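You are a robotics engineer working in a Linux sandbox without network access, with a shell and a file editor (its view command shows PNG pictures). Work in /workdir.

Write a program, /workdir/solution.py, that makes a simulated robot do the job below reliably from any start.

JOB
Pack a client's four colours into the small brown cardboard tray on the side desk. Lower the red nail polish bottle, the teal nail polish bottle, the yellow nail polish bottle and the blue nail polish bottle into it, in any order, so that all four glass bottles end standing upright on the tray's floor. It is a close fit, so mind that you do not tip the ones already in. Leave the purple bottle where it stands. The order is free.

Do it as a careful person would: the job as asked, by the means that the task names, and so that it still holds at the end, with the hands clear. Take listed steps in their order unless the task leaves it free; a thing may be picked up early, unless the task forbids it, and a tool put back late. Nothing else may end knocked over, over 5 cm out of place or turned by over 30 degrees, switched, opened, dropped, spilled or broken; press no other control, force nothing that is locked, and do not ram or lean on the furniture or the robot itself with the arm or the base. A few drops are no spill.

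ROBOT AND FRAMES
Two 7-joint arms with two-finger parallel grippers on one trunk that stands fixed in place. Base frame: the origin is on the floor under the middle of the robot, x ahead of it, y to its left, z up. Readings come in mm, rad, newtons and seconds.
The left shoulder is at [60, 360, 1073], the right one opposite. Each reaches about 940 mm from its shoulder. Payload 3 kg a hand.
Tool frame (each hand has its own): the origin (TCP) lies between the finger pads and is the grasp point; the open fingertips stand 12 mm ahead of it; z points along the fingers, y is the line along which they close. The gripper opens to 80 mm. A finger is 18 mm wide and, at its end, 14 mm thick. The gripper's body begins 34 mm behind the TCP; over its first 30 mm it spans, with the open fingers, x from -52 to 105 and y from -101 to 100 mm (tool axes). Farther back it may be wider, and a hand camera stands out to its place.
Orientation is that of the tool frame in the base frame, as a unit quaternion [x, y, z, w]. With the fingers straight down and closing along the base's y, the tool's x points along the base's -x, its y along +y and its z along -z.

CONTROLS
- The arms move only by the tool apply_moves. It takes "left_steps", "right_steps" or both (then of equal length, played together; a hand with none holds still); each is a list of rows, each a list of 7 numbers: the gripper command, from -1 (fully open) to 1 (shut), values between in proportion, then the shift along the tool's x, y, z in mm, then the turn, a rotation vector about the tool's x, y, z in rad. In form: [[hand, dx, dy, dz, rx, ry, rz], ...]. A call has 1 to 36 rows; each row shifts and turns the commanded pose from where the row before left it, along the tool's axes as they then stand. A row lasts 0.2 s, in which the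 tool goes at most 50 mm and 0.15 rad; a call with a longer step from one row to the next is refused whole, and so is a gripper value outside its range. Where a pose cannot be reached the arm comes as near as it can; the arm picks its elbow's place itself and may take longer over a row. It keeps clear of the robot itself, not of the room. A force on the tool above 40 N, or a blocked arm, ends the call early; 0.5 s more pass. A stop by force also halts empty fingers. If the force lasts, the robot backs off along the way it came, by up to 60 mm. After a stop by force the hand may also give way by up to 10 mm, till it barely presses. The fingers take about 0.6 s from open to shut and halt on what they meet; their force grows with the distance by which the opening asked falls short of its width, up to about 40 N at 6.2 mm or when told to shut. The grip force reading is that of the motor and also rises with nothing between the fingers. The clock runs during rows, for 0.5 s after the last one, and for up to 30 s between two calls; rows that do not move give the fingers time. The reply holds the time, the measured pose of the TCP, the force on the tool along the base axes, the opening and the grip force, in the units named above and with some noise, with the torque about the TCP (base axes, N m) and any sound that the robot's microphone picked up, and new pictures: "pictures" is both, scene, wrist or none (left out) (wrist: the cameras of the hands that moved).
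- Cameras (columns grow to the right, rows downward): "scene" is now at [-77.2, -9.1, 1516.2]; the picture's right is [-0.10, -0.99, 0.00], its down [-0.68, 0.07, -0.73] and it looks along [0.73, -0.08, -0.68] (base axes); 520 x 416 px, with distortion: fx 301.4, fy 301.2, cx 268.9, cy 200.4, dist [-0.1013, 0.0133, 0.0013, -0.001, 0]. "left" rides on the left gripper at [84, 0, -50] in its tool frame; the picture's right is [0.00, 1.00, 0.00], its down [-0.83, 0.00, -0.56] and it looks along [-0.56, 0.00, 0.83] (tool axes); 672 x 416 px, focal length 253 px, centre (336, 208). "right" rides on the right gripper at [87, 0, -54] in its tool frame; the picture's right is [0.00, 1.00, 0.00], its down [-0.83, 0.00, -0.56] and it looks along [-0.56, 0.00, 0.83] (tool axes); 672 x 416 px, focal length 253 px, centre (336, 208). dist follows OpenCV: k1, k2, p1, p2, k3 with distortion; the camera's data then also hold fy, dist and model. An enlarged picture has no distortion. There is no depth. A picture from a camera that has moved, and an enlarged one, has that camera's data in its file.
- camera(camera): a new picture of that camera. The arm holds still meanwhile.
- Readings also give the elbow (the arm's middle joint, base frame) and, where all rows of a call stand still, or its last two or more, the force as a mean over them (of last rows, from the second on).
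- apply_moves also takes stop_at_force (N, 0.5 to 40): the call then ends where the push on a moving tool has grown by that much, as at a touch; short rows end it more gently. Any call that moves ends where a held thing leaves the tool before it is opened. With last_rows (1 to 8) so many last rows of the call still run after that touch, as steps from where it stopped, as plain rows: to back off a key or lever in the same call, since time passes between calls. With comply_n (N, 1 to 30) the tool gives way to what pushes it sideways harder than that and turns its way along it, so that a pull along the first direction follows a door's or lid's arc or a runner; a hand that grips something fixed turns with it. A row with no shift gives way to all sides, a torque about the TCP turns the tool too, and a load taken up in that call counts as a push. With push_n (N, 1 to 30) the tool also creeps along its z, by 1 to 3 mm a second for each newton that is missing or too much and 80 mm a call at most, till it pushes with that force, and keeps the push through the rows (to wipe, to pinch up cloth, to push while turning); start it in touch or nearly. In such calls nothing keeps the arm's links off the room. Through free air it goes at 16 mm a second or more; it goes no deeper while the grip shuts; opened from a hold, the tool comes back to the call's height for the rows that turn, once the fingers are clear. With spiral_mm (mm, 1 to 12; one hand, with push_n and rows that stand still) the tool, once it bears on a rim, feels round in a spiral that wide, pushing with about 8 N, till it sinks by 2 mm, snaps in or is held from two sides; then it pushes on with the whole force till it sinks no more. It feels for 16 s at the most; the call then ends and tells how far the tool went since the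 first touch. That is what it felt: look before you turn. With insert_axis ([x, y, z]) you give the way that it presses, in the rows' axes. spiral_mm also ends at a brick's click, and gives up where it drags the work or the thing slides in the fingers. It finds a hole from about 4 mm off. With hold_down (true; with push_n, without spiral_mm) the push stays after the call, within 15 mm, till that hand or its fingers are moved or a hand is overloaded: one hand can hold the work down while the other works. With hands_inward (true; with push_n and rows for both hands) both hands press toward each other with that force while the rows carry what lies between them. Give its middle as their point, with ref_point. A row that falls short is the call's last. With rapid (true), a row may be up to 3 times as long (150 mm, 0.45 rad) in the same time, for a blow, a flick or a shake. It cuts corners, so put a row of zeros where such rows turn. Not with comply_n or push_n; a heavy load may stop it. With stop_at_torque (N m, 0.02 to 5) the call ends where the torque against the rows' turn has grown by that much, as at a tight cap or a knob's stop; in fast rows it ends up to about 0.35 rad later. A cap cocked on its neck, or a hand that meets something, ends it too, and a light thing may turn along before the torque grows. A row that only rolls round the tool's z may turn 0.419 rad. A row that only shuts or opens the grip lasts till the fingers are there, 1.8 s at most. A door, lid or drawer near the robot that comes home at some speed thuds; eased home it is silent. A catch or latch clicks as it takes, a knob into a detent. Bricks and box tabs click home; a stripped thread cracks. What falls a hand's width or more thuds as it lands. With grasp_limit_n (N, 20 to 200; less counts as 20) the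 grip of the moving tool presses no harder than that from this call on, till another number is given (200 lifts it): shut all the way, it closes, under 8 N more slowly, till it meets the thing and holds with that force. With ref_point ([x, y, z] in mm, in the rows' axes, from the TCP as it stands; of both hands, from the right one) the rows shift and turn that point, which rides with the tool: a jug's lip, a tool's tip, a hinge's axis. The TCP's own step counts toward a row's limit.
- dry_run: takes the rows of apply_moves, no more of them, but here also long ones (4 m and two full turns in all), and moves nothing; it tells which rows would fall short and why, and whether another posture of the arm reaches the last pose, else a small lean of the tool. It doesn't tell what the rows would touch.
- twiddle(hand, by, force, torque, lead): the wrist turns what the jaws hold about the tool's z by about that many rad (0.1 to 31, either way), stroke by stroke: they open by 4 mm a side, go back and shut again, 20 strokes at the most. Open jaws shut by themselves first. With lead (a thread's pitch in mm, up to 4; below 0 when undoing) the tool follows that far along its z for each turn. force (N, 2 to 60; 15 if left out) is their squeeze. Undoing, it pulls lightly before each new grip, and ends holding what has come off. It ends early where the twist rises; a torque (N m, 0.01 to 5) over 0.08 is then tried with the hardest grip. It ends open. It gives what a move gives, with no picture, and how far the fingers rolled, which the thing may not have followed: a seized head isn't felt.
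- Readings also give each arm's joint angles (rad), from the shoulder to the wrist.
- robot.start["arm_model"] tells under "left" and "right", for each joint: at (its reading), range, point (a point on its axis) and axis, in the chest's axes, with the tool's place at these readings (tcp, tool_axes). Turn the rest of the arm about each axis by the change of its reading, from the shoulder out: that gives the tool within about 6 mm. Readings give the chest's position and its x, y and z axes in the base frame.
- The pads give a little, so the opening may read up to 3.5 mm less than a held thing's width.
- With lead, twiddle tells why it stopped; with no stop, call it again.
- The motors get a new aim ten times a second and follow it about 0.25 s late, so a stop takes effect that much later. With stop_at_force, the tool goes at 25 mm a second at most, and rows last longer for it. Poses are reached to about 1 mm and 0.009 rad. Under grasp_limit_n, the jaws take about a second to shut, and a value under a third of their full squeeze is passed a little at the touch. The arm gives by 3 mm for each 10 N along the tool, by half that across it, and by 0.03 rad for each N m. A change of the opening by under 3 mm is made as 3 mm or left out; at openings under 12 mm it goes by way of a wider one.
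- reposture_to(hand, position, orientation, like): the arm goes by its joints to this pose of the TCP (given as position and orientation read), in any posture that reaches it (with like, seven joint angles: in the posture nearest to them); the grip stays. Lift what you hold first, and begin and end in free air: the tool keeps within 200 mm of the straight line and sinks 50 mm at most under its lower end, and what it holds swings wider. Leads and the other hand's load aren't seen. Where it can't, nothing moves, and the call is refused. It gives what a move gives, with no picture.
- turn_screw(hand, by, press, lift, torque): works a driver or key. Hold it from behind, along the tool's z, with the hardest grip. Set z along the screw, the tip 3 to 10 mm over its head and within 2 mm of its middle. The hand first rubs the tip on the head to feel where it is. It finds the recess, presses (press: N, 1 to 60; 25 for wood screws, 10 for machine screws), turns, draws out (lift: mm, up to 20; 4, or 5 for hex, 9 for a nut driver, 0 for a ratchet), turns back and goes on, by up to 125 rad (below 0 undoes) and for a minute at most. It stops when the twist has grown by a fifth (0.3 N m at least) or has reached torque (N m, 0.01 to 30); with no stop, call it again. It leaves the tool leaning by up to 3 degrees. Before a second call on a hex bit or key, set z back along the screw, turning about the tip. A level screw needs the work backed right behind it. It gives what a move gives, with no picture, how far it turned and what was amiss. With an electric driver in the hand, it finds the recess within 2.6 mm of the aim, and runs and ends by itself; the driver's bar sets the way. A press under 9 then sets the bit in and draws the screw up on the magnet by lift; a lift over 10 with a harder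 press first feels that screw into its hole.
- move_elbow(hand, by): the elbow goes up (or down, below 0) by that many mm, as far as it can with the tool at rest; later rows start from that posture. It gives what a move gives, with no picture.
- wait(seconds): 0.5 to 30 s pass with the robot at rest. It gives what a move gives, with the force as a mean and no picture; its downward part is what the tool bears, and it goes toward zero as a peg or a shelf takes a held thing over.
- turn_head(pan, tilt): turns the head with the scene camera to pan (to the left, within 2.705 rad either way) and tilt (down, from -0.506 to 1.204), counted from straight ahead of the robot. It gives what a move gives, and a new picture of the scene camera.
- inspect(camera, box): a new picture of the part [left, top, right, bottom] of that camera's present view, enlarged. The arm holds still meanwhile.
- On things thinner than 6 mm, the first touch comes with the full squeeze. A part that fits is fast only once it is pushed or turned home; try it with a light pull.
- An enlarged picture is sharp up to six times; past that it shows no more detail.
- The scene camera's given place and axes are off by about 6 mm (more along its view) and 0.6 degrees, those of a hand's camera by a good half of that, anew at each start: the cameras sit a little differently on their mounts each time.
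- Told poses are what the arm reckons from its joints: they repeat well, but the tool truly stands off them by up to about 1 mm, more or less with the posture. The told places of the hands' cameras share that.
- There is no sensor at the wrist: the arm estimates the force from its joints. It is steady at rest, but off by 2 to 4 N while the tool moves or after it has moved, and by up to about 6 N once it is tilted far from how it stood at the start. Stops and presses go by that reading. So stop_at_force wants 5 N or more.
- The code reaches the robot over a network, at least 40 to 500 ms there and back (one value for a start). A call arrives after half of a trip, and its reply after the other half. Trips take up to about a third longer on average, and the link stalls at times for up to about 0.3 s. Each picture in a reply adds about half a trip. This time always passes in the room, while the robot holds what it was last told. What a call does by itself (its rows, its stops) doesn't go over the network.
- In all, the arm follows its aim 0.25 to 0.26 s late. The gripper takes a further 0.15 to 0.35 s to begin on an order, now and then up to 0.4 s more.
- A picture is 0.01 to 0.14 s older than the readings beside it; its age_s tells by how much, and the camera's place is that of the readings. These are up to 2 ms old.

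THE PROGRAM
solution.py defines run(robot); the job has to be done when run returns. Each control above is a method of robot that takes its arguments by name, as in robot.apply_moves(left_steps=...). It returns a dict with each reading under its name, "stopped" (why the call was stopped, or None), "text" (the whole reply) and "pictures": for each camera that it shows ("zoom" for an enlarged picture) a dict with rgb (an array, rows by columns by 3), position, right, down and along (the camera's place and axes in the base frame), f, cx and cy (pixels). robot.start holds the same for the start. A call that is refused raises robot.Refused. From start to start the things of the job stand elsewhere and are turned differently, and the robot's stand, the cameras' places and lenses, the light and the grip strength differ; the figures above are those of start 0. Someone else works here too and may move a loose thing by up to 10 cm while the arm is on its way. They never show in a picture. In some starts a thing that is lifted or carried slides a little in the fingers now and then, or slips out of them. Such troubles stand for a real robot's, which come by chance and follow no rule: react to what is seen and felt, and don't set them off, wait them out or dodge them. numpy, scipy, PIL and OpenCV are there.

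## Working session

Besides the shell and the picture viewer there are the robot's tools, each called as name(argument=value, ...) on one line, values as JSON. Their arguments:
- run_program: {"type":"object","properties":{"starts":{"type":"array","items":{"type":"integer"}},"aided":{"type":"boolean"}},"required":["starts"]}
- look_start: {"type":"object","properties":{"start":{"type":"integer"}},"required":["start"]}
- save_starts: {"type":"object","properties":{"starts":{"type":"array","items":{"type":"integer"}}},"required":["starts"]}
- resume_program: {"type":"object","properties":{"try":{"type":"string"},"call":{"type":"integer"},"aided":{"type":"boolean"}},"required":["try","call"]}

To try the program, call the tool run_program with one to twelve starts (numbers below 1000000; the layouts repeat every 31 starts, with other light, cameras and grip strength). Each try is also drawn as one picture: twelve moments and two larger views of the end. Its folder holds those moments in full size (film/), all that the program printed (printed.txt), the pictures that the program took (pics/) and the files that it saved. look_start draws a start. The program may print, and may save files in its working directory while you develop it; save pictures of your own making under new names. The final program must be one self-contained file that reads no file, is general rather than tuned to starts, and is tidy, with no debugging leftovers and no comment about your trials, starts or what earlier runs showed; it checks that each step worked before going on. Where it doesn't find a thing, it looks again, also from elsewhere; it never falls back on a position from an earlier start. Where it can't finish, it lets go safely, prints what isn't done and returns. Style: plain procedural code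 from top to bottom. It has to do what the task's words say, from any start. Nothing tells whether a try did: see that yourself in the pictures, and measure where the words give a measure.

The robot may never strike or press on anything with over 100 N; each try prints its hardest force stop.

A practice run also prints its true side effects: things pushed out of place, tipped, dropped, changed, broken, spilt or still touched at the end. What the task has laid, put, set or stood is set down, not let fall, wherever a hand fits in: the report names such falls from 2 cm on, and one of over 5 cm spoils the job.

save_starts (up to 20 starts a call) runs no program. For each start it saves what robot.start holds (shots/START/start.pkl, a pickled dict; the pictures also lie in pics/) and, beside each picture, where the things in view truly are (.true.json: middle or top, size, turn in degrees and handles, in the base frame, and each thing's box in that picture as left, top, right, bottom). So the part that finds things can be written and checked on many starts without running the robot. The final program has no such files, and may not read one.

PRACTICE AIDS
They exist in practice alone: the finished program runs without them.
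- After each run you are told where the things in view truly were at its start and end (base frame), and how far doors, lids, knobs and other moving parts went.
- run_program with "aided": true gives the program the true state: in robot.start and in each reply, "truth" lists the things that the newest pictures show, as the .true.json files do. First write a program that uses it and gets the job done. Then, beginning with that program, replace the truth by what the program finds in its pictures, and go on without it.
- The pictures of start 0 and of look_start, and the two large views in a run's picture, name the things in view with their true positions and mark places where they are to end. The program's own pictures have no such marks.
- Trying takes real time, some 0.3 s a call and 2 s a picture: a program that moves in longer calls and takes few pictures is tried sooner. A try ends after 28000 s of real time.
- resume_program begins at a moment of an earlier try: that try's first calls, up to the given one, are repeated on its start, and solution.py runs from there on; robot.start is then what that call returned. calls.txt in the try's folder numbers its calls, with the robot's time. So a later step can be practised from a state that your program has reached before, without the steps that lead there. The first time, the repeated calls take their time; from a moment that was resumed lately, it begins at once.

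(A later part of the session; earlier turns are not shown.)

```bash
cd /workdir; cat > dump.py <<'E'
import json,pickle,glob,numpy as np
for s in range(31):
    st=pickle.load(open(f'shots/{s}/start.pkl','rb'))
    th={}
    for c in('scene','left','right'):
        for t in json.load(open(f'shots/{s}/pics/000_{c}.true.json'))['things']:
            th[(t['name'],tuple(t.get('centre',t.get('top',[0]))))]=t
    print('==',s,st['left_position'],st['right_position'],st['head pan, tilt'], st['chest position'][2])
    for k,t in sorted(th.items()):
        if 'cap' in k[0]: continue
        print('   ',k[0][:8],[int(x) for x in k[1]],t.get('size'),t.get('yaw'), t if 'size' not in t else '')
E
python3 dump.py
```

```text
== 0 [640.9, 117.6, 992.2] [513.5, -256.0, 1074.9] [-0.105, 0.749] 1072.9
    nail pol [605, -139, 789] [29.0, 24.0, 38.0] -45.0 
    nail pol [669, -33, 789] [29.0, 24.0, 38.0] -45.0 
    nail pol [676, -252, 789] [31.0, 29.0, 38.0] -45.0 
    nail pol [775, 31, 789] [31.0, 29.0, 38.0] -45.0 
    nail pol [839, -301, 789] [31.0, 29.0, 38.0] -45.0 
    trinket  [775, -139, 773] [100.0, 80.0] -47.0 
    trinket  [775, -139, 788] [115.0, 95.0, 36.0] -45.0 
== 1 [551.2, 167.6, 1023.2] [435.8, -313.6, 994.6] [0.058, 0.646] 1073.0
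    nail art [425, -666, 907] None None {'name': 'nail art chest first left drawer', 'centre': [425.0, -666.0, 907.0], 'handles': [[377.0, -619.0, 915.0]], 'moves': 'slides', 'axis': [-0.71, 0.71, 0.0], 'now': 0.0, 'shut_open': [0.0, 92.0]}
    nail art [425, -666, 760] None None {'name': 'nail art chest fourth left drawer', 'centre': [425.0, -666.0, 760.0], 'handles': [[377.0, -619.0, 768.0]], 'moves': 'slides', 'axis': [-0.71, 0.71, 0.0], 'now': -0.0, 'shut_open': [0.0, 92.0], 'box': [0, 49, 78, 113]}
    nail art [425, -666, 858] None None {'name': 'nail art chest second left drawer', 'centre': [425.0, -666.0, 858.0], 'handles': [[377.0, -619.0, 866.0]], 'moves': 'slides', 'axis': [-0.71, 0.71, 0.0], 'now': 0.0, 'shut_open': [0.0, 92.0]}
    nail art [425, -666, 809] None None {'name': 'nail art chest third left drawer', 'centre': [425.0, -666.0, 809.0], 'handles': [[377.0, -619.0, 817.0]], 'moves': 'slides', 'axis': [-0.71, 0.71, 0.0], 'now': 0.0, 'shut_open': [0.0, 92.0], 'box': [0, 94, 31, 124]}
    nail pol [632, -165, 789] [29.0, 24.0, 38.0] -45.0 
    nail pol [696, -59, 789] [29.0, 24.0, 38.0] -45.0 
    nail pol [703, -278, 789] [31.0, 29.0, 38.0] -45.0 
    nail pol [802, 5, 789] [31.0, 29.0, 38.0] -45.0 
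    trinket  [802, -165, 773] [100.0, 80.0] -47.0 
    trinket  [802, -165, 788] [115.0, 95.0, 36.0] -45.0 
== 2 [555.2, 389.8, 1070.6] [558.8, -170.8, 1018.3] [0.14, 0.874] 1073.1
    nail pol [658, 64, 789] [29.0, 24.0, 38.0] -45.0 
    nail pol [721, 170, 789] [29.0, 24.0, 38.0] -45.0 
    nail pol [728, -49, 789] [31.0, 29.0, 38.0] -45.0 
    nail pol [827, 233, 789] [31.0, 29.0, 38.0] -45.0 
    nail pol [891, -99, 789] [31.0, 29.0, 38.0] -45.0 
    trinket  [827, 64, 773] [100.0, 80.0] -47.0 
    trinket  [827, 64, 788] [115.0, 95.0, 36.0] -45.0 
== 3 [596.7, 207.8, 1049.3] [488.9, -199.8, 990.1] [0.209, 0.937] 1072.8
    nail pol [484, -17, 789] [29.0, 24.0, 38.0] -45.0 
    nail pol [547, 89, 789] [29.0, 24.0, 38.0] -45.0 
    nail pol [554, -130, 789] [31.0, 29.0, 38.0] -45.0 
    nail pol [653, 153, 789] [31.0, 29.0, 38.0] -45.0 
    nail pol [717, -180, 789] [31.0, 29.0, 38.0] -45.0 
    trinket  [653, -17, 773] [100.0, 80.0] -47.0 
    trinket  [653, -17, 788] [115.0, 95.0, 36.0] -45.0 
== 4 [602.8, 108.4, 1054.0] [594.5, -336.4, 999.6] [-0.037, 0.836] 1073.1
    nail art [424, -667, 907] None None {'name': 'nail art chest first left drawer', 'centre': [424.0, -667.0, 907.0], 'handles': [[377.0, -619.0, 915.0]], 'moves': 'slides', 'axis': [-0.71, 0.71, 0.0], 'now': 0.0, 'shut_open': [0.0, 92.0]}
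    nail art [424, -667, 760] None None {'name': 'nail art chest fourth left drawer', 'centre': [424.0, -667.0, 760.0], 'handles': [[377.0, -619.0, 768.0]], 'moves': 'slides', 'axis': [-0.71, 0.71, 0.0], 'now': -0.0, 'shut_open': [0.0, 92.0]}
    nail art [424, -667, 858] None None {'name': 'nail art chest second left drawer', 'centre': [424.0, -667.0, 858.0], 'handles': [[377.0, -619.0, 866.0]], 'moves': 'slides', 'axis': [-0.71, 0.71, 0.0], 'now': 0.0, 'shut_open': [0.0, 92.0]}
    nail art [424, -667, 809] None None {'name': 'nail art chest third left drawer', 'centre': [424.0, -667.0, 809.0], 'handles': [[377.0, -619.0, 817.0]], 'moves': 'slides', 'axis': [-0.71, 0.71, 0.0], 'now': 0.0, 'shut_open': [0.0, 92.0]}
    nail pol [488, -106, 789] [29.0, 24.0, 38.0] -45.0 
    nail pol [552, 0, 789] [29.0, 24.0, 38.0] -45.0 
    nail pol [559, -219, 789] [31.0, 29.0, 38.0] -45.0 
    nail pol [658, 64, 789] [31.0, 29.0, 38.0] -45.0 
    nail pol [721, -269, 789] [31.0, 29.0, 38.0] -45.0 
    trinket  [658, -106, 773] [100.0, 80.0] -47.0 
    trinket  [658, -106, 788] [115.0, 95.0, 36.0] -45.0 
== 5 [439.2, 746.5, 986.6] [556.0, -244.9, 1081.8] [0.084, 0.806] 1072.9
    nail pol [592, -2, 789] [29.0, 24.0, 38.0] -45.0 
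    nail pol [655, 104, 789] [29.0, 24.0, 38.0] -45.0 
    nail pol [663, -115, 789] [31.0, 29.0, 38.0] -45.0 
    nail pol [761, 168, 789] [31.0, 29.0, 38.0] -45.0 
    nail pol [825, -164, 789] [31.0, 29.0, 38.0] -45.0 
    trinket  [762, -2, 773] [100.0, 80.0] -47.0 
    trinket  [762, -2, 788] [115.0, 95.0, 36.0] -45.0 
== 6 [624.8, 125.7, 1079.1] [500.3, -298.9, 1075.1] [0.122, 0.627] 1073.1
    nail art [425, -666, 907] None None {'name': 'nail art chest first left drawer', 'centre': [425.0, -666.0, 907.0], 'handles': [[377.0, -619.0, 915.0]], 'moves': 'slides', 'axis': [-0.71, 0.71, 0.0], 'now': 0.0, 'shut_open': [0.0, 92.0]}
    nail art [425, -666, 858] None None {'name': 'nail art chest second left drawer', 'centre': [425.0, -666.0, 858.0], 'handles': [[377.0, -619.0, 866.0]], 'moves': 'slides', 'axis': [-0.71, 0.71, 0.0], 'now': 0.0, 'shut_open': [0.0, 92.0], 'box': [0, 29, 22, 45]}
    nail pol [629, -162, 789] [29.0, 24.0, 38.0] -45.0 
    nail pol [693, -56, 789] [29.0, 24.0, 38.0] -45.0 
    nail pol [700, -275, 789] [31.0, 29.0, 38.0] -45.0 
    nail pol [799, 7, 789] [31.0, 29.0, 38.0] -45.0 
    trinket  [799, -162, 773] [100.0, 80.0] -47.0 
    trinket  [799, -162, 788] [115.0, 95.0, 36.0] -45.0 
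== 7 [659.7, 168.1, 1058.9] [457.8, -371.2, 1008.7] [-0.133, 0.7] 1073.1
    nail art [390, -772, 907] None None {'name': 'nail art chest first centre drawer', 'centre': [390.0, -772.0, 907.0], 'handles': [[343.0, -724.0, 915.0]], 'moves': 'slides', 'axis': [-0.71, 0.71, 0.0], 'now': 0.0, 'shut_open': [0.0, 92.0]}
    nail art [460, -702, 907] None None {'name': 'nail art chest first left drawer', 'centre': [460.0, -702.0, 907.0], 'handles': [[412.0, -654.0, 915.0]], 'moves': 'slides', 'axis': [-0.71, 0.71, 0.0], 'now': 0.0, 'shut_open': [0.0, 92.0]}
    nail art [460, -702, 760] None None {'name': 'nail art chest fourth left drawer', 'centre': [460.0, -702.0, 760.0], 'handles': [[412.0, -654.0, 768.0]], 'moves': 'slides', 'axis': [-0.71, 0.71, 0.0], 'now': -0.0, 'shut_open': [0.0, 92.0], 'box': [2, 60, 123, 131]}
    nail art [460, -702, 858] None None {'name': 'nail art chest second left drawer', 'centre': [460.0, -702.0, 858.0], 'handles': [[412.0, -654.0, 866.0]], 'moves': 'slides', 'axis': [-0.71, 0.71, 0.0], 'now': 0.0, 'shut_open': [0.0, 92.0], 'box': [0, 119, 54, 171]}
    nail art [460, -702, 809] None None {'name': 'nail art chest third left drawer', 'centre': [460.0, -702.0, 809.0], 'handles': [[412.0, -654.0, 817.0]], 'moves': 'slides', 'axis': [-0.71, 0.71, 0.0], 'now': 0.0, 'shut_open': [0.0, 92.0], 'box': [0, 71, 95, 148]}
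    nail pol [637, -170, 789] [29.0, 24.0, 38.0] -45.0 
    nail pol [701, -64, 789] [29.0, 24.0, 38.0] -45.0 
    nail pol [708, -283, 789] [31.0, 29.0, 38.0] -45.0 
    nail pol [807, 0, 789] [31.0, 29.0, 38.0] -45.0 
    star cha [455, -675, 847] [9.0, 9.0, 2.0] -48.0 
    star cha [459, -675, 798] [9.0, 9.0, 2.0] -70.0 
    trinket  [807, -170, 773] [100.0, 80.0] -47.0 
== 8 [519.7, 118.6, 1042.4] [478.0, -347.5, 1049.5] [0.075, 0.757] 1073.2
    nail art [355, -736, 907] None None {'name': 'nail art chest first centre drawer', 'centre': [355.0, -736.0, 907.0], 'handles': [[307.0, -689.0, 915.0]], 'moves': 'slides', 'axis': [-0.71, 0.71, 0.0], 'now': 0.0, 'shut_open': [0.0, 92.0]}
    nail art [425, -666, 907] None None {'name': 'nail art chest first left drawer', 'centre': [425.0, -666.0, 907.0], 'handles': [[377.0, -619.0, 915.0]], 'moves': 'slides', 'axis': [-0.71, 0.71, 0.0], 'now': 0.0, 'shut_open': [0.0, 92.0]}
    nail art [425, -666, 760] None None {'name': 'nail art chest fourth left drawer', 'centre': [425.0, -666.0, 760.0], 'handles': [[377.0, -619.0, 768.0]], 'moves': 'slides', 'axis': [-0.71, 0.71, 0.0], 'now': -0.0, 'shut_open': [0.0, 92.0], 'box': [17, 0, 134, 73]}
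    nail art [425, -666, 858] None None {'name': 'nail art chest second left drawer', 'centre': [425.0, -666.0, 858.0], 'handles': [[377.0, -619.0, 866.0]], 'moves': 'slides', 'axis': [-0.71, 0.71, 0.0], 'now': 0.0, 'shut_open': [0.0, 92.0], 'box': [0, 31, 66, 87]}
    nail art [425, -666, 809] None None {'name': 'nail art chest third left drawer', 'centre': [425.0, -666.0, 809.0], 'handles': [[377.0, -619.0, 817.0]], 'moves': 'slides', 'axis': [-0.71, 0.71, 0.0], 'now': 0.0, 'shut_open': [0.0, 92.0], 'box': [0, 0, 105, 79]}
    nail pol [657, -190, 789] [29.0, 24.0, 38.0] -45.0 
    nail pol [721, -84, 789] [29.0, 24.0, 38.0] -45.0 
    nail pol [728, -303, 789] [31.0, 29.0, 38.0] -45.0 
    nail pol [827, -20, 789] [31.0, 29.0, 38.0] -45.0 
    star cha [420, -640, 847] [9.0, 9.0, 2.0] -48.0 
    trinket  [827, -190, 773] [100.0, 80.0] -47.0 
== 9 [544.9, 214.2, 1011.2] [572.1, -275.0, 1092.5] [-0.223, 0.728] 1073.0
    nail art [566, -596, 907] None None {'name': 'nail art chest first left drawer', 'centre': [566.0, -596.0, 907.0], 'handles': [[518.0, -548.0, 915.0]], 'moves': 'slides', 'axis': [-0.71, 0.71, 0.0], 'now': 0.0, 'shut_open': [0.0, 92.0], 'box': [0, 71, 88, 142]}
    nail art [566, -596, 858] None None {'name': 'nail art chest second left drawer', 'centre': [566.0, -596.0, 858.0], 'handles': [[518.0, -548.0, 866.0]], 'moves': 'slides', 'axis': [-0.71, 0.71, 0.0], 'now': 0.0, 'shut_open': [0.0, 92.0], 'box': [0, 48, 120, 126]}
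    nail art [566, -596, 809] None None {'name': 'nail art chest third left drawer', 'centre': [566.0, -596.0, 809.0], 'handles': [[518.0, -548.0, 817.0]], 'moves': 'slides', 'axis': [-0.71, 0.71, 0.0], 'now': 0.0, 'shut_open': [0.0, 92.0], 'box': [43, 46, 145, 113]}
    nail pol [637, -27, 789] [29.0, 24.0, 38.0] -45.0 
    nail pol [701, 79, 789] [29.0, 24.0, 38.0] -45.0 
    nail pol [708, -140, 789] [31.0, 29.0, 38.0] -45.0 
    nail pol [807, 142, 789] [31.0, 29.0, 38.0] -45.0 
    nail pol [871, -190, 789] [31.0, 29.0, 38.0] -45.0 
    star cha [567, -572, 896] [9.0, 9.0, 2.0] -172.0 
    trinket  [807, -27, 773] [100.0, 80.0] -47.0 
    trinket  [807, -27, 788] [115.0, 95.0, 36.0] -45.0 
== 10 [554.8, 193.6, 1043.1] [418.3, -309.8, 986.8] [0.077, 0.815] 1073.0
    nail art [355, -736, 907] None None {'name': 'nail art chest first centre drawer', 'centre': [355.0, -736.0, 907.0], 'handles': [[307.0, -689.0, 915.0]], 'moves': 'slides', 'axis': [-0.71, 0.71, 0.0], 'now': 0.0, 'shut_open': [0.0, 92.0]}
    nail art [425, -666, 907] None None {'name': 'nail art chest first left drawer', 'centre': [425.0, -666.0, 907.0], 'handles': [[377.0, -619.0, 915.0]], 'moves': 'slides', 'axis': [-0.71, 0.71, 0.0], 'now': 0.0, 'shut_open': [0.0, 92.0]}
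    nail art [425, -666, 760] None None {'name': 'nail art chest fourth left drawer', 'centre': [425.0, -666.0, 760.0], 'handles': [[377.0, -619.0, 768.0]], 'moves': 'slides', 'axis': [-0.71, 0.71, 0.0], 'now': -0.0, 'shut_open': [0.0, 92.0], 'box': [0, 69, 90, 140]}
    nail art [425, -666, 858] None None {'name': 'nail art chest second left drawer', 'centre': [425.0, -666.0, 858.0], 'handles': [[377.0, -619.0, 866.0]], 'moves': 'slides', 'axis': [-0.71, 0.71, 0.0], 'now': 0.0, 'shut_open': [0.0, 92.0]}
    nail art [425, -666, 809] None None {'name': 'nail art chest third left drawer', 'centre': [425.0, -666.0, 809.0], 'handles': [[377.0, -619.0, 817.0]], 'moves': 'slides', 'axis': [-0.71, 0.71, 0.0], 'now': 0.0, 'shut_open': [0.0, 92.0], 'box': [0, 113, 50, 159]}
    nail pol [603, -136, 789] [29.0, 24.0, 38.0] -45.0 
    nail pol [666, -29, 789] [29.0, 24.0, 38.0] -45.0 
    nail pol [673, -249, 789] [31.0, 29.0, 38.0] -45.0 
    nail pol [772, 34, 789] [31.0, 29.0, 38.0] -45.0 
    star cha [424, -640, 798] [9.0, 9.0, 2.0] -70.0 
    trinket  [772, -135, 773] [100.0, 80.0] -47.0 
    trinket  [772, -135, 788] [115.0, 95.0, 36.0] -45.0 
== 11 [573.1, 358.7, 1068.2] [511.2, -174.2, 1076.0] [-0.073, 0.888] 1072.7
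    nail pol [612, 18, 789] [29.0, 24.0, 38.0] -45.0 
    nail pol [676, 124, 789] [29.0, 24.0, 38.0] -45.0 
    nail pol [683, -95, 789] [31.0, 29.0, 38.0] -45.0 
    nail pol [782, 188, 789] [31.0, 29.0, 38.0] -45.0 
    nail pol [846, -144, 789] [31.0, 29.0, 38.0] -45.0 
    trinket  [782, 18, 773] [100.0, 80.0] -47.0 
    trinket  [782, 18, 788] [115.0, 95.0, 36.0] -45.0 
== 12 [500.7, 156.8, 1054.8] [474.1, -314.0, 1026.2] [-0.176, 0.784] 1073.0
    nail art [425, -666, 907] None None {'name': 'nail art chest first left drawer', 'centre': [425.0, -666.0, 907.0], 'handles': [[377.0, -619.0, 915.0]], 'moves': 'slides', 'axis': [-0.71, 0.71, 0.0], 'now': 0.0, 'shut_open': [0.0, 92.0]}
    nail art [425, -666, 760] None None {'name': 'nail art chest fourth left drawer', 'centre': [425.0, -666.0, 760.0], 'handles': [[377.0, -619.0, 768.0]], 'moves': 'slides', 'axis': [-0.71, 0.71, 0.0], 'now': -0.0, 'shut_open': [0.0, 92.0], 'box': [0, 0, 87, 69]}
    nail art [425, -666, 858] None None {'name': 'nail art chest second left drawer', 'centre': [425.0, -666.0, 858.0], 'handles': [[377.0, -619.0, 866.0]], 'moves': 'slides', 'axis': [-0.71, 0.71, 0.0], 'now': 0.0, 'shut_open': [0.0, 92.0]}
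    nail art [425, -666, 809] None None {'name': 'nail art chest third left drawer', 'centre': [425.0, -666.0, 809.0], 'handles': [[377.0, -619.0, 817.0]], 'moves': 'slides', 'axis': [-0.71, 0.71, 0.0], 'now': 0.0, 'shut_open': [0.0, 92.0], 'box': [0, 34, 47, 76]}
    nail pol [638, -171, 789] [29.0, 24.0, 38.0] -45.0 
    nail pol [701, -65, 789] [29.0, 24.0, 38.0] -45.0 
    nail pol [709, -284, 789] [31.0, 29.0, 38.0] -45.0 
    nail pol [808, -1, 789] [31.0, 29.0, 38.0] -45.0 
    trinket  [808, -171, 773] [100.0, 80.0] -47.0 
    trinket  [808, -171, 788] [115.0, 95.0, 36.0] -45.0 
== 13 [372.1, 640.6, 1011.1] [576.3, -253.6, 1077.8] [-0.234, 0.874] 1073.0
    nail pol [619, -46, 789] [29.0, 24.0, 38.0] -45.0 
    nail pol [682, 60, 789] [29.0, 24.0, 38.0] -45.0 
    nail pol [689, -159, 789] [31.0, 29.0, 38.0] -45.0 
    nail pol [788, 124, 789] [31.0, 29.0, 38.0] -45.0 
    nail pol [852, -208, 789] [31.0, 29.0, 38.0] -45.0 
    trinket  [788, -46, 773] [100.0, 80.0] -47.0 
    trinket  [788, -46, 788] [115.0, 95.0, 36.0] -45.0 
== 14 [456.3, 294.8, 1088.4] [503.9, -107.6, 1024.7] [-0.12, 0.913] 1072.9
    nail pol [629, 35, 789] [29.0, 24.0, 38.0] -45.0 
    nail pol [692, 141, 789] [29.0, 24.0, 38.0] -45.0 
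    nail pol [699, -78, 789] [31.0, 29.0, 38.0] -45.0 
    nail pol [798, 205, 789] [31.0, 29.0, 38.0] -45.0 
    nail pol [862, -128, 789] [31.0, 29.0, 38.0] -45.0 
    trinket  [798, 35, 773] [100.0, 80.0] -47.0 
    trinket  [798, 35, 788] [115.0, 95.0, 36.0] -45.0 
== 15 [657.4, 181.9, 992.5] [603.9, -295.5, 995.2] [0.047, 0.548] 1073.1
    nail art [460, -702, 907] None None {'name': 'nail art chest first left drawer', 'centre': [460.0, -702.0, 907.0], 'handles': [[412.0, -654.0, 915.0]], 'moves': 'slides', 'axis': [-0.71, 0.71, 0.0], 'now': 0.0, 'shut_open': [0.0, 92.0]}
    nail pol [608, -141, 789] [29.0, 24.0, 38.0] -45.0 
    nail pol [672, -35, 789] [29.0, 24.0, 38.0] -45.0 
    nail pol [679, -255, 789] [31.0, 29.0, 38.0] -45.0 
    nail pol [778, 28, 789] [31.0, 29.0, 38.0] -45.0 
    nail pol [841, -304, 789] [31.0, 29.0, 38.0] -45.0 
    trinket  [778, -141, 773] [100.0, 80.0] -47.0 
    trinket  [778, -141, 788] [115.0, 95.0, 36.0] -45.0 
== 16 [537.0, 123.6, 1027.6] [516.6, -328.0, 985.7] [0.003, 0.796] 1072.9
    nail art [425, -666, 907] None None {'name': 'nail art chest first left drawer', 'centre': [425.0, -666.0, 907.0], 'handles': [[377.0, -619.0, 915.0]], 'moves': 'slides', 'axis': [-0.71, 0.71, 0.0], 'now': 0.0, 'shut_open': [0.0, 92.0]}
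    nail art [425, -666, 760] None None {'name': 'nail art chest fourth left drawer', 'centre': [425.0, -666.0, 760.0], 'handles': [[377.0, -619.0, 768.0]], 'moves': 'slides', 'axis': [-0.71, 0.71, 0.0], 'now': -0.0, 'shut_open': [0.0, 92.0], 'box': [0, 0, 42, 17]}
    nail art [425, -666, 858] None None {'name': 'nail art chest second left drawer', 'centre': [425.0, -666.0, 858.0], 'handles': [[377.0, -619.0, 866.0]], 'moves': 'slides', 'axis': [-0.71, 0.71, 0.0], 'now': 0.0, 'shut_open': [0.0, 92.0]}
    nail art [425, -666, 809] None None {'name': 'nail art chest third left drawer', 'centre': [425.0, -666.0, 809.0], 'handles': [[377.0, -619.0, 817.0]], 'moves': 'slides', 'axis': [-0.71, 0.71, 0.0], 'now': 0.0, 'shut_open': [0.0, 92.0]}
    nail pol [611, -144, 789] [29.0, 24.0, 38.0] -45.0 
    nail pol [675, -38, 789] [29.0, 24.0, 38.0] -45.0 
    nail pol [682, -257, 789] [31.0, 29.0, 38.0] -45.0 
    nail pol [781, 26, 789] [31.0, 29.0, 38.0] -45.0 
    nail pol [844, -307, 789] [31.0, 29.0, 38.0] -45.0 
    trinket  [781, -144, 773] [100.0, 80.0] -47.0 
    trinket  [781, -144, 788] [115.0, 95.0, 36.0] -45.0 
== 17 [596.9, 112.9, 1008.2] [536.0, -317.3, 1021.2] [-0.237, 0.583] 1073.2
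    nail art [425, -666, 907] None None {'name': 'nail art chest first left drawer', 'centre': [425.0, -666.0, 907.0], 'handles': [[377.0, -619.0, 915.0]], 'moves': 'slides', 'axis': [-0.71, 0.71, 0.0], 'now': 0.0, 'shut_open': [0.0, 92.0]}
    nail art [425, -666, 760] None None {'name': 'nail art chest fourth left drawer', 'centre': [425.0, -666.0, 760.0], 'handles': [[377.0, -619.0, 768.0]], 'moves': 'slides', 'axis': [-0.71, 0.71, 0.0], 'now': -0.0, 'shut_open': [0.0, 92.0]}
    nail art [425, -666, 858] None None {'name': 'nail art chest second left drawer', 'centre': [425.0, -666.0, 858.0], 'handles': [[377.0, -619.0, 866.0]], 'moves': 'slides', 'axis': [-0.71, 0.71, 0.0], 'now': 0.0, 'shut_open': [0.0, 92.0]}
    nail art [425, -666, 809] None None {'name': 'nail art chest third left drawer', 'centre': [425.0, -666.0, 809.0], 'handles': [[377.0, -619.0, 817.0]], 'moves': 'slides', 'axis': [-0.71, 0.71, 0.0], 'now': 0.0, 'shut_open': [0.0, 92.0]}
    nail pol [590, -124, 789] [29.0, 24.0, 38.0] -45.0 
    nail pol [654, -17, 789] [29.0, 24.0, 38.0] -45.0 
    nail pol [661, -237, 789] [31.0, 29.0, 38.0] -45.0 
    nail pol [760, 46, 789] [31.0, 29.0, 38.0] -45.0 
    nail pol [824, -286, 789] [31.0, 29.0, 38.0] -45.0 
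    trinket  [760, -123, 773] [100.0, 80.0] -47.0 
    trinket  [760, -123, 788] [115.0, 95.0, 36.0] -45.0 
== 18 [534.7, 191.5, 1050.3] [601.0, -313.8, 1013.3] [0.054, 0.855] 1073.1
    nail art [460, -702, 907] None None {'name': 'nail art chest first left drawer', 'centre': [460.0, -702.0, 907.0], 'handles': [[412.0, -654.0, 915.0]], 'moves': 'slides', 'axis': [-0.71, 0.71, 0.0], 'now': 0.0, 'shut_open': [0.0, 92.0]}
    nail art [460, -702, 858] None None {'name': 'nail art chest second left drawer', 'centre': [460.0, -702.0, 858.0], 'handles': [[412.0, -654.0, 866.0]], 'moves': 'slides', 'axis': [-0.71, 0.71, 0.0], 'now': 0.0, 'shut_open': [0.0, 92.0]}
    nail pol [537, -127, 789] [29.0, 24.0, 38.0] -45.0 
    nail pol [601, -21, 789] [29.0, 24.0, 38.0] -45.0 
    nail pol [608, -240, 789] [31.0, 29.0, 38.0] -45.0 
    nail pol [707, 43, 789] [31.0, 29.0, 38.0] -45.0 
    nail pol [771, -290, 789] [31.0, 29.0, 38.0] -45.0 
    trinket  [707, -127, 773] [100.0, 80.0] -47.0 
    trinket  [707, -127, 788] [115.0, 95.0, 36.0] -45.0 
== 19 [604.1, 149.8, 1066.4] [544.3, -340.7, 1045.0] [-0.288, 0.941] 1073.0
    nail art [424, -667, 907] None None {'name': 'nail art chest first left drawer', 'centre': [424.0, -667.0, 907.0], 'handles': [[377.0, -619.0, 915.0]], 'moves': 'slides', 'axis': [-0.71, 0.71, 0.0], 'now': 0.0, 'shut_open': [0.0, 92.0]}
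    nail art [424, -667, 760] None None {'name': 'nail art chest fourth left drawer', 'centre': [424.0, -667.0, 760.0], 'handles': [[377.0, -619.0, 768.0]], 'moves': 'slides', 'axis': [-0.71, 0.71, 0.0], 'now': -0.0, 'shut_open': [0.0, 92.0]}
    nail art [424, -667, 858] None None {'name': 'nail art chest second left drawer', 'centre': [424.0, -667.0, 858.0], 'handles': [[377.0, -619.0, 866.0]], 'moves': 'slides', 'axis': [-0.71, 0.71, 0.0], 'now': 0.0, 'shut_open': [0.0, 92.0]}
    nail art [424, -667, 809] None None {'name': 'nail art chest third left drawer', 'centre': [424.0, -667.0, 809.0], 'handles': [[377.0, -619.0, 817.0]], 'moves': 'slides', 'axis': [-0.71, 0.71, 0.0], 'now': 0.0, 'shut_open': [0.0, 92.0]}
    nail pol [617, -151, 789] [29.0, 24.0, 38.0] -45.0 
    nail pol [681, -45, 789] [29.0, 24.0, 38.0] -45.0 
    nail pol [688, -264, 789] [31.0, 29.0, 38.0] -45.0 
    nail pol [787, 19, 789] [31.0, 29.0, 38.0] -45.0 
    nail pol [851, -313, 789] [31.0, 29.0, 38.0] -45.0 
    trinket  [787, -151, 773] [100.0, 80.0] -47.0 
    trinket  [787, -151, 788] [115.0, 95.0, 36.0] -45.0 
== 20 [557.5, 300.3, 998.9] [565.7, -210.0, 1005.4] [-0.044, 0.782] 1073.1
    nail pol [627, 33, 789] [29.0, 24.0, 38.0] -45.0 
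    nail pol [691, 139, 789] [29.0, 24.0, 38.0] -45.0 
    nail pol [698, -80, 789] [31.0, 29.0, 38.0] -45.0 
    nail pol [797, 203, 789] [31.0, 29.0, 38.0] -45.0 
    nail pol [861, -129, 789] [31.0, 29.0, 38.0] -45.0 
    trinket  [797, 33, 773] [100.0, 80.0] -47.0 
    trinket  [797, 33, 788] [115.0, 95.0, 36.0] -45.0 
== 21 [491.5, 177.4, 1067.9] [527.4, -202.1, 1014.7] [0.234, 0.738] 1073.1
    nail art [460, -631, 907] None None {'name': 'nail art chest first left drawer', 'centre': [460.0, -631.0, 907.0], 'handles': [[412.0, -583.0, 915.0]], 'moves': 'slides', 'axis': [-0.71, 0.71, 0.0], 'now': 0.0, 'shut_open': [0.0, 92.0]}
    nail pol [535, -59, 789] [29.0, 24.0, 38.0] -45.0 
    nail pol [598, 47, 789] [29.0, 24.0, 38.0] -45.0 
    nail pol [605, -172, 789] [31.0, 29.0, 38.0] -45.0 
    nail pol [704, 111, 789] [31.0, 29.0, 38.0] -45.0 
    nail pol [768, -222, 789] [31.0, 29.0, 38.0] -45.0 
    trinket  [704, -59, 773] [100.0, 80.0] -47.0 
    trinket  [704, -59, 788] [115.0, 95.0, 36.0] -45.0 
== 22 [487.4, 232.2, 1056.5] [640.3, -252.4, 994.2] [0.295, 0.728] 1073.0
    nail pol [497, -30, 789] [29.0, 24.0, 38.0] -45.0 
    nail pol [561, 76, 789] [29.0, 24.0, 38.0] -45.0 
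    nail pol [568, -144, 789] [31.0, 29.0, 38.0] -45.0 
    nail pol [667, 139, 789] [31.0, 29.0, 38.0] -45.0 
    nail pol [730, -193, 789] [31.0, 29.0, 38.0] -45.0 
    trinket  [667, -30, 773] [100.0, 80.0] -47.0 
    trinket  [667, -30, 788] [115.0, 95.0, 36.0] -45.0 
== 23 [500.7, 196.9, 990.9] [523.1, -284.6, 1049.2] [0.206, 0.908] 1072.8
    nail art [460, -702, 907] None None {'name': 'nail art chest first left drawer', 'centre': [460.0, -702.0, 907.0], 'handles': [[412.0, -654.0, 915.0]], 'moves': 'slides', 'axis': [-0.71, 0.71, 0.0], 'now': 0.0, 'shut_open': [0.0, 92.0]}
    nail pol [591, -74, 789] [29.0, 24.0, 38.0] -45.0 
    nail pol [655, 33, 789] [29.0, 24.0, 38.0] -45.0 
    nail pol [662, -187, 789] [31.0, 29.0, 38.0] -45.0 
    nail pol [761, 96, 789] [31.0, 29.0, 38.0] -45.0 
    nail pol [824, -236, 789] [31.0, 29.0, 38.0] -45.0 
    trinket  [761, -74, 773] [100.0, 80.0] -47.0 
    trinket  [761, -74, 788] [115.0, 95.0, 36.0] -45.0 
== 24 [576.5, 283.5, 1032.1] [559.2, -125.8, 1032.1] [-0.243, 0.627] 1073.1
    nail pol [628, 34, 789] [29.0, 24.0, 38.0] -45.0 
    nail pol [692, 140, 789] [29.0, 24.0, 38.0] -45.0 
    nail pol [699, -79, 789] [31.0, 29.0, 38.0] -45.0 
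    nail pol [798, 204, 789] [31.0, 29.0, 38.0] -45.0 
    nail pol [861, -129, 789] [31.0, 29.0, 38.0] -45.0 
    trinket  [798, 34, 773] [100.0, 80.0] -47.0 
    trinket  [798, 34, 788] [115.0, 95.0, 36.0] -45.0 
== 25 [498.0, 205.2, 1091.7] [603.9, -334.3, 1067.6] [-0.054, 0.827] 1073.0
    nail art [460, -702, 907] None None {'name': 'nail art chest first left drawer', 'centre': [460.0, -702.0, 907.0], 'handles': [[412.0, -654.0, 915.0]], 'moves': 'slides', 'axis': [-0.71, 0.71, 0.0], 'now': 0.0, 'shut_open': [0.0, 92.0]}
    nail art [460, -702, 858] None None {'name': 'nail art chest second left drawer', 'centre': [460.0, -702.0, 858.0], 'handles': [[412.0, -654.0, 866.0]], 'moves': 'slides', 'axis': [-0.71, 0.71, 0.0], 'now': 0.0, 'shut_open': [0.0, 92.0]}
    nail pol [609, -56, 789] [29.0, 24.0, 38.0] -45.0 
    nail pol [672, 50, 789] [29.0, 24.0, 38.0] -45.0 
    nail pol [680, -169, 789] [31.0, 29.0, 38.0] -45.0 
    nail pol [778, 114, 789] [31.0, 29.0, 38.0] -45.0 
    nail pol [842, -218, 789] [31.0, 29.0, 38.0] -45.0 
    trinket  [779, -56, 773] [100.0, 80.0] -47.0 
    trinket  [779, -56, 788] [115.0, 95.0, 36.0] -45.0 
== 26 [527.9, 334.7, 1090.9] [629.8, -166.3, 1016.0] [-0.155, 0.803] 1073.0
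    nail pol [617, 23, 789] [29.0, 24.0, 38.0] -45.0 
    nail pol [680, 129, 789] [29.0, 24.0, 38.0] -45.0 
    nail pol [687, -91, 789] [31.0, 29.0, 38.0] -45.0 
    nail pol [786, 192, 789] [31.0, 29.0, 38.0] -45.0 
    nail pol [850, -140, 789] [31.0, 29.0, 38.0] -45.0 
    trinket  [786, 23, 773] [100.0, 80.0] -47.0 
    trinket  [786, 23, 788] [115.0, 95.0, 36.0] -45.0 
== 27 [490.1, 188.1, 1060.6] [510.5, -208.2, 1038.2] [-0.052, 0.648] 1072.9
    nail pol [641, -24, 789] [29.0, 24.0, 38.0] -45.0 
    nail pol [704, 82, 789] [29.0, 24.0, 38.0] -45.0 
    nail pol [711, -137, 789] [31.0, 29.0, 38.0] -45.0 
    nail pol [810, 146, 789] [31.0, 29.0, 38.0] -45.0 
    nail pol [874, -187, 789] [31.0, 29.0, 38.0] -45.0 
    trinket  [810, -24, 773] [100.0, 80.0] -47.0 
    trinket  [810, -24, 788] [115.0, 95.0, 36.0] -45.0 
== 28 [565.5, 334.9, 1021.9] [649.7, -135.6, 995.4] [0.318, 0.616] 1072.9
    nail pol [651, 58, 789] [29.0, 24.0, 38.0] -45.0 
    nail pol [715, 164, 789] [29.0, 24.0, 38.0] -45.0 
    nail pol [722, -56, 789] [31.0, 29.0, 38.0] -45.0 
    nail pol [821, 227, 789] [31.0, 29.0, 38.0] -45.0 
    nail pol [885, -105, 789] [31.0, 29.0, 38.0] -45.0 
    trinket  [821, 58, 773] [100.0, 80.0] -47.0 
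    trinket  [821, 58, 788] [115.0, 95.0, 36.0] -45.0 
== 29 [452.5, 286.6, 1036.3] [604.7, -140.8, 1047.0] [-0.168, 0.798] 1073.1
    nail pol [651, 57, 789] [29.0, 24.0, 38.0] -45.0 
    nail pol [715, 163, 789] [29.0, 24.0, 38.0] -45.0 
    nail pol [722, -56, 789] [31.0, 29.0, 38.0] -45.0 
    nail pol [821, 227, 789] [31.0, 29.0, 38.0] -45.0 
    nail pol [885, -105, 789] [31.0, 29.0, 38.0] -45.0 
    trinket  [821, 57, 773] [100.0, 80.0] -47.0 
    trinket  [821, 57, 788] [115.0, 95.0, 36.0] -45.0 
== 30 [449.7, 303.6, 992.2] [593.3, -107.8, 1024.7] [0.143, 0.648] 1073.0
    nail pol [651, 57, 789] [29.0, 24.0, 38.0] -45.0 
    nail pol [715, 163, 789] [29.0, 24.0, 38.0] -45.0 
    nail pol [722, -56, 789] [31.0, 29.0, 38.0] -45.0 
    nail pol [821, 227, 789] [31.0, 29.0, 38.0] -45.0 
    nail pol [885, -105, 789] [31.0, 29.0, 38.0] -45.0 
    trinket  [821, 57, 773] [100.0, 80.0] -47.0 
    trinket  [821, 57, 788] [115.0, 95.0, 36.0] -45.0 
```

```bash
cd /workdir; mkdir -p v; cat > sheet.py <<'E'
import pickle,numpy as np,cv2
for cam in ('scene','left','right'):
    ims=[]
    for s in range(0,12):
        st=pickle.load(open(f'shots/{s}/start.pkl','rb'))
        im=st['pictures'][cam]['rgb'].copy(); cv2.putText(im,str(s),(5,20),0,0.7,(255,0,0),2); ims.append(im)
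    g=np.vstack([np.hstack(ims[i:i+3]) for i in range(0,12,3)])
    cv2.imwrite(f'v/{cam}.png',g[...,::-1])
E
python3 sheet.py
```

```text
(no output)
```

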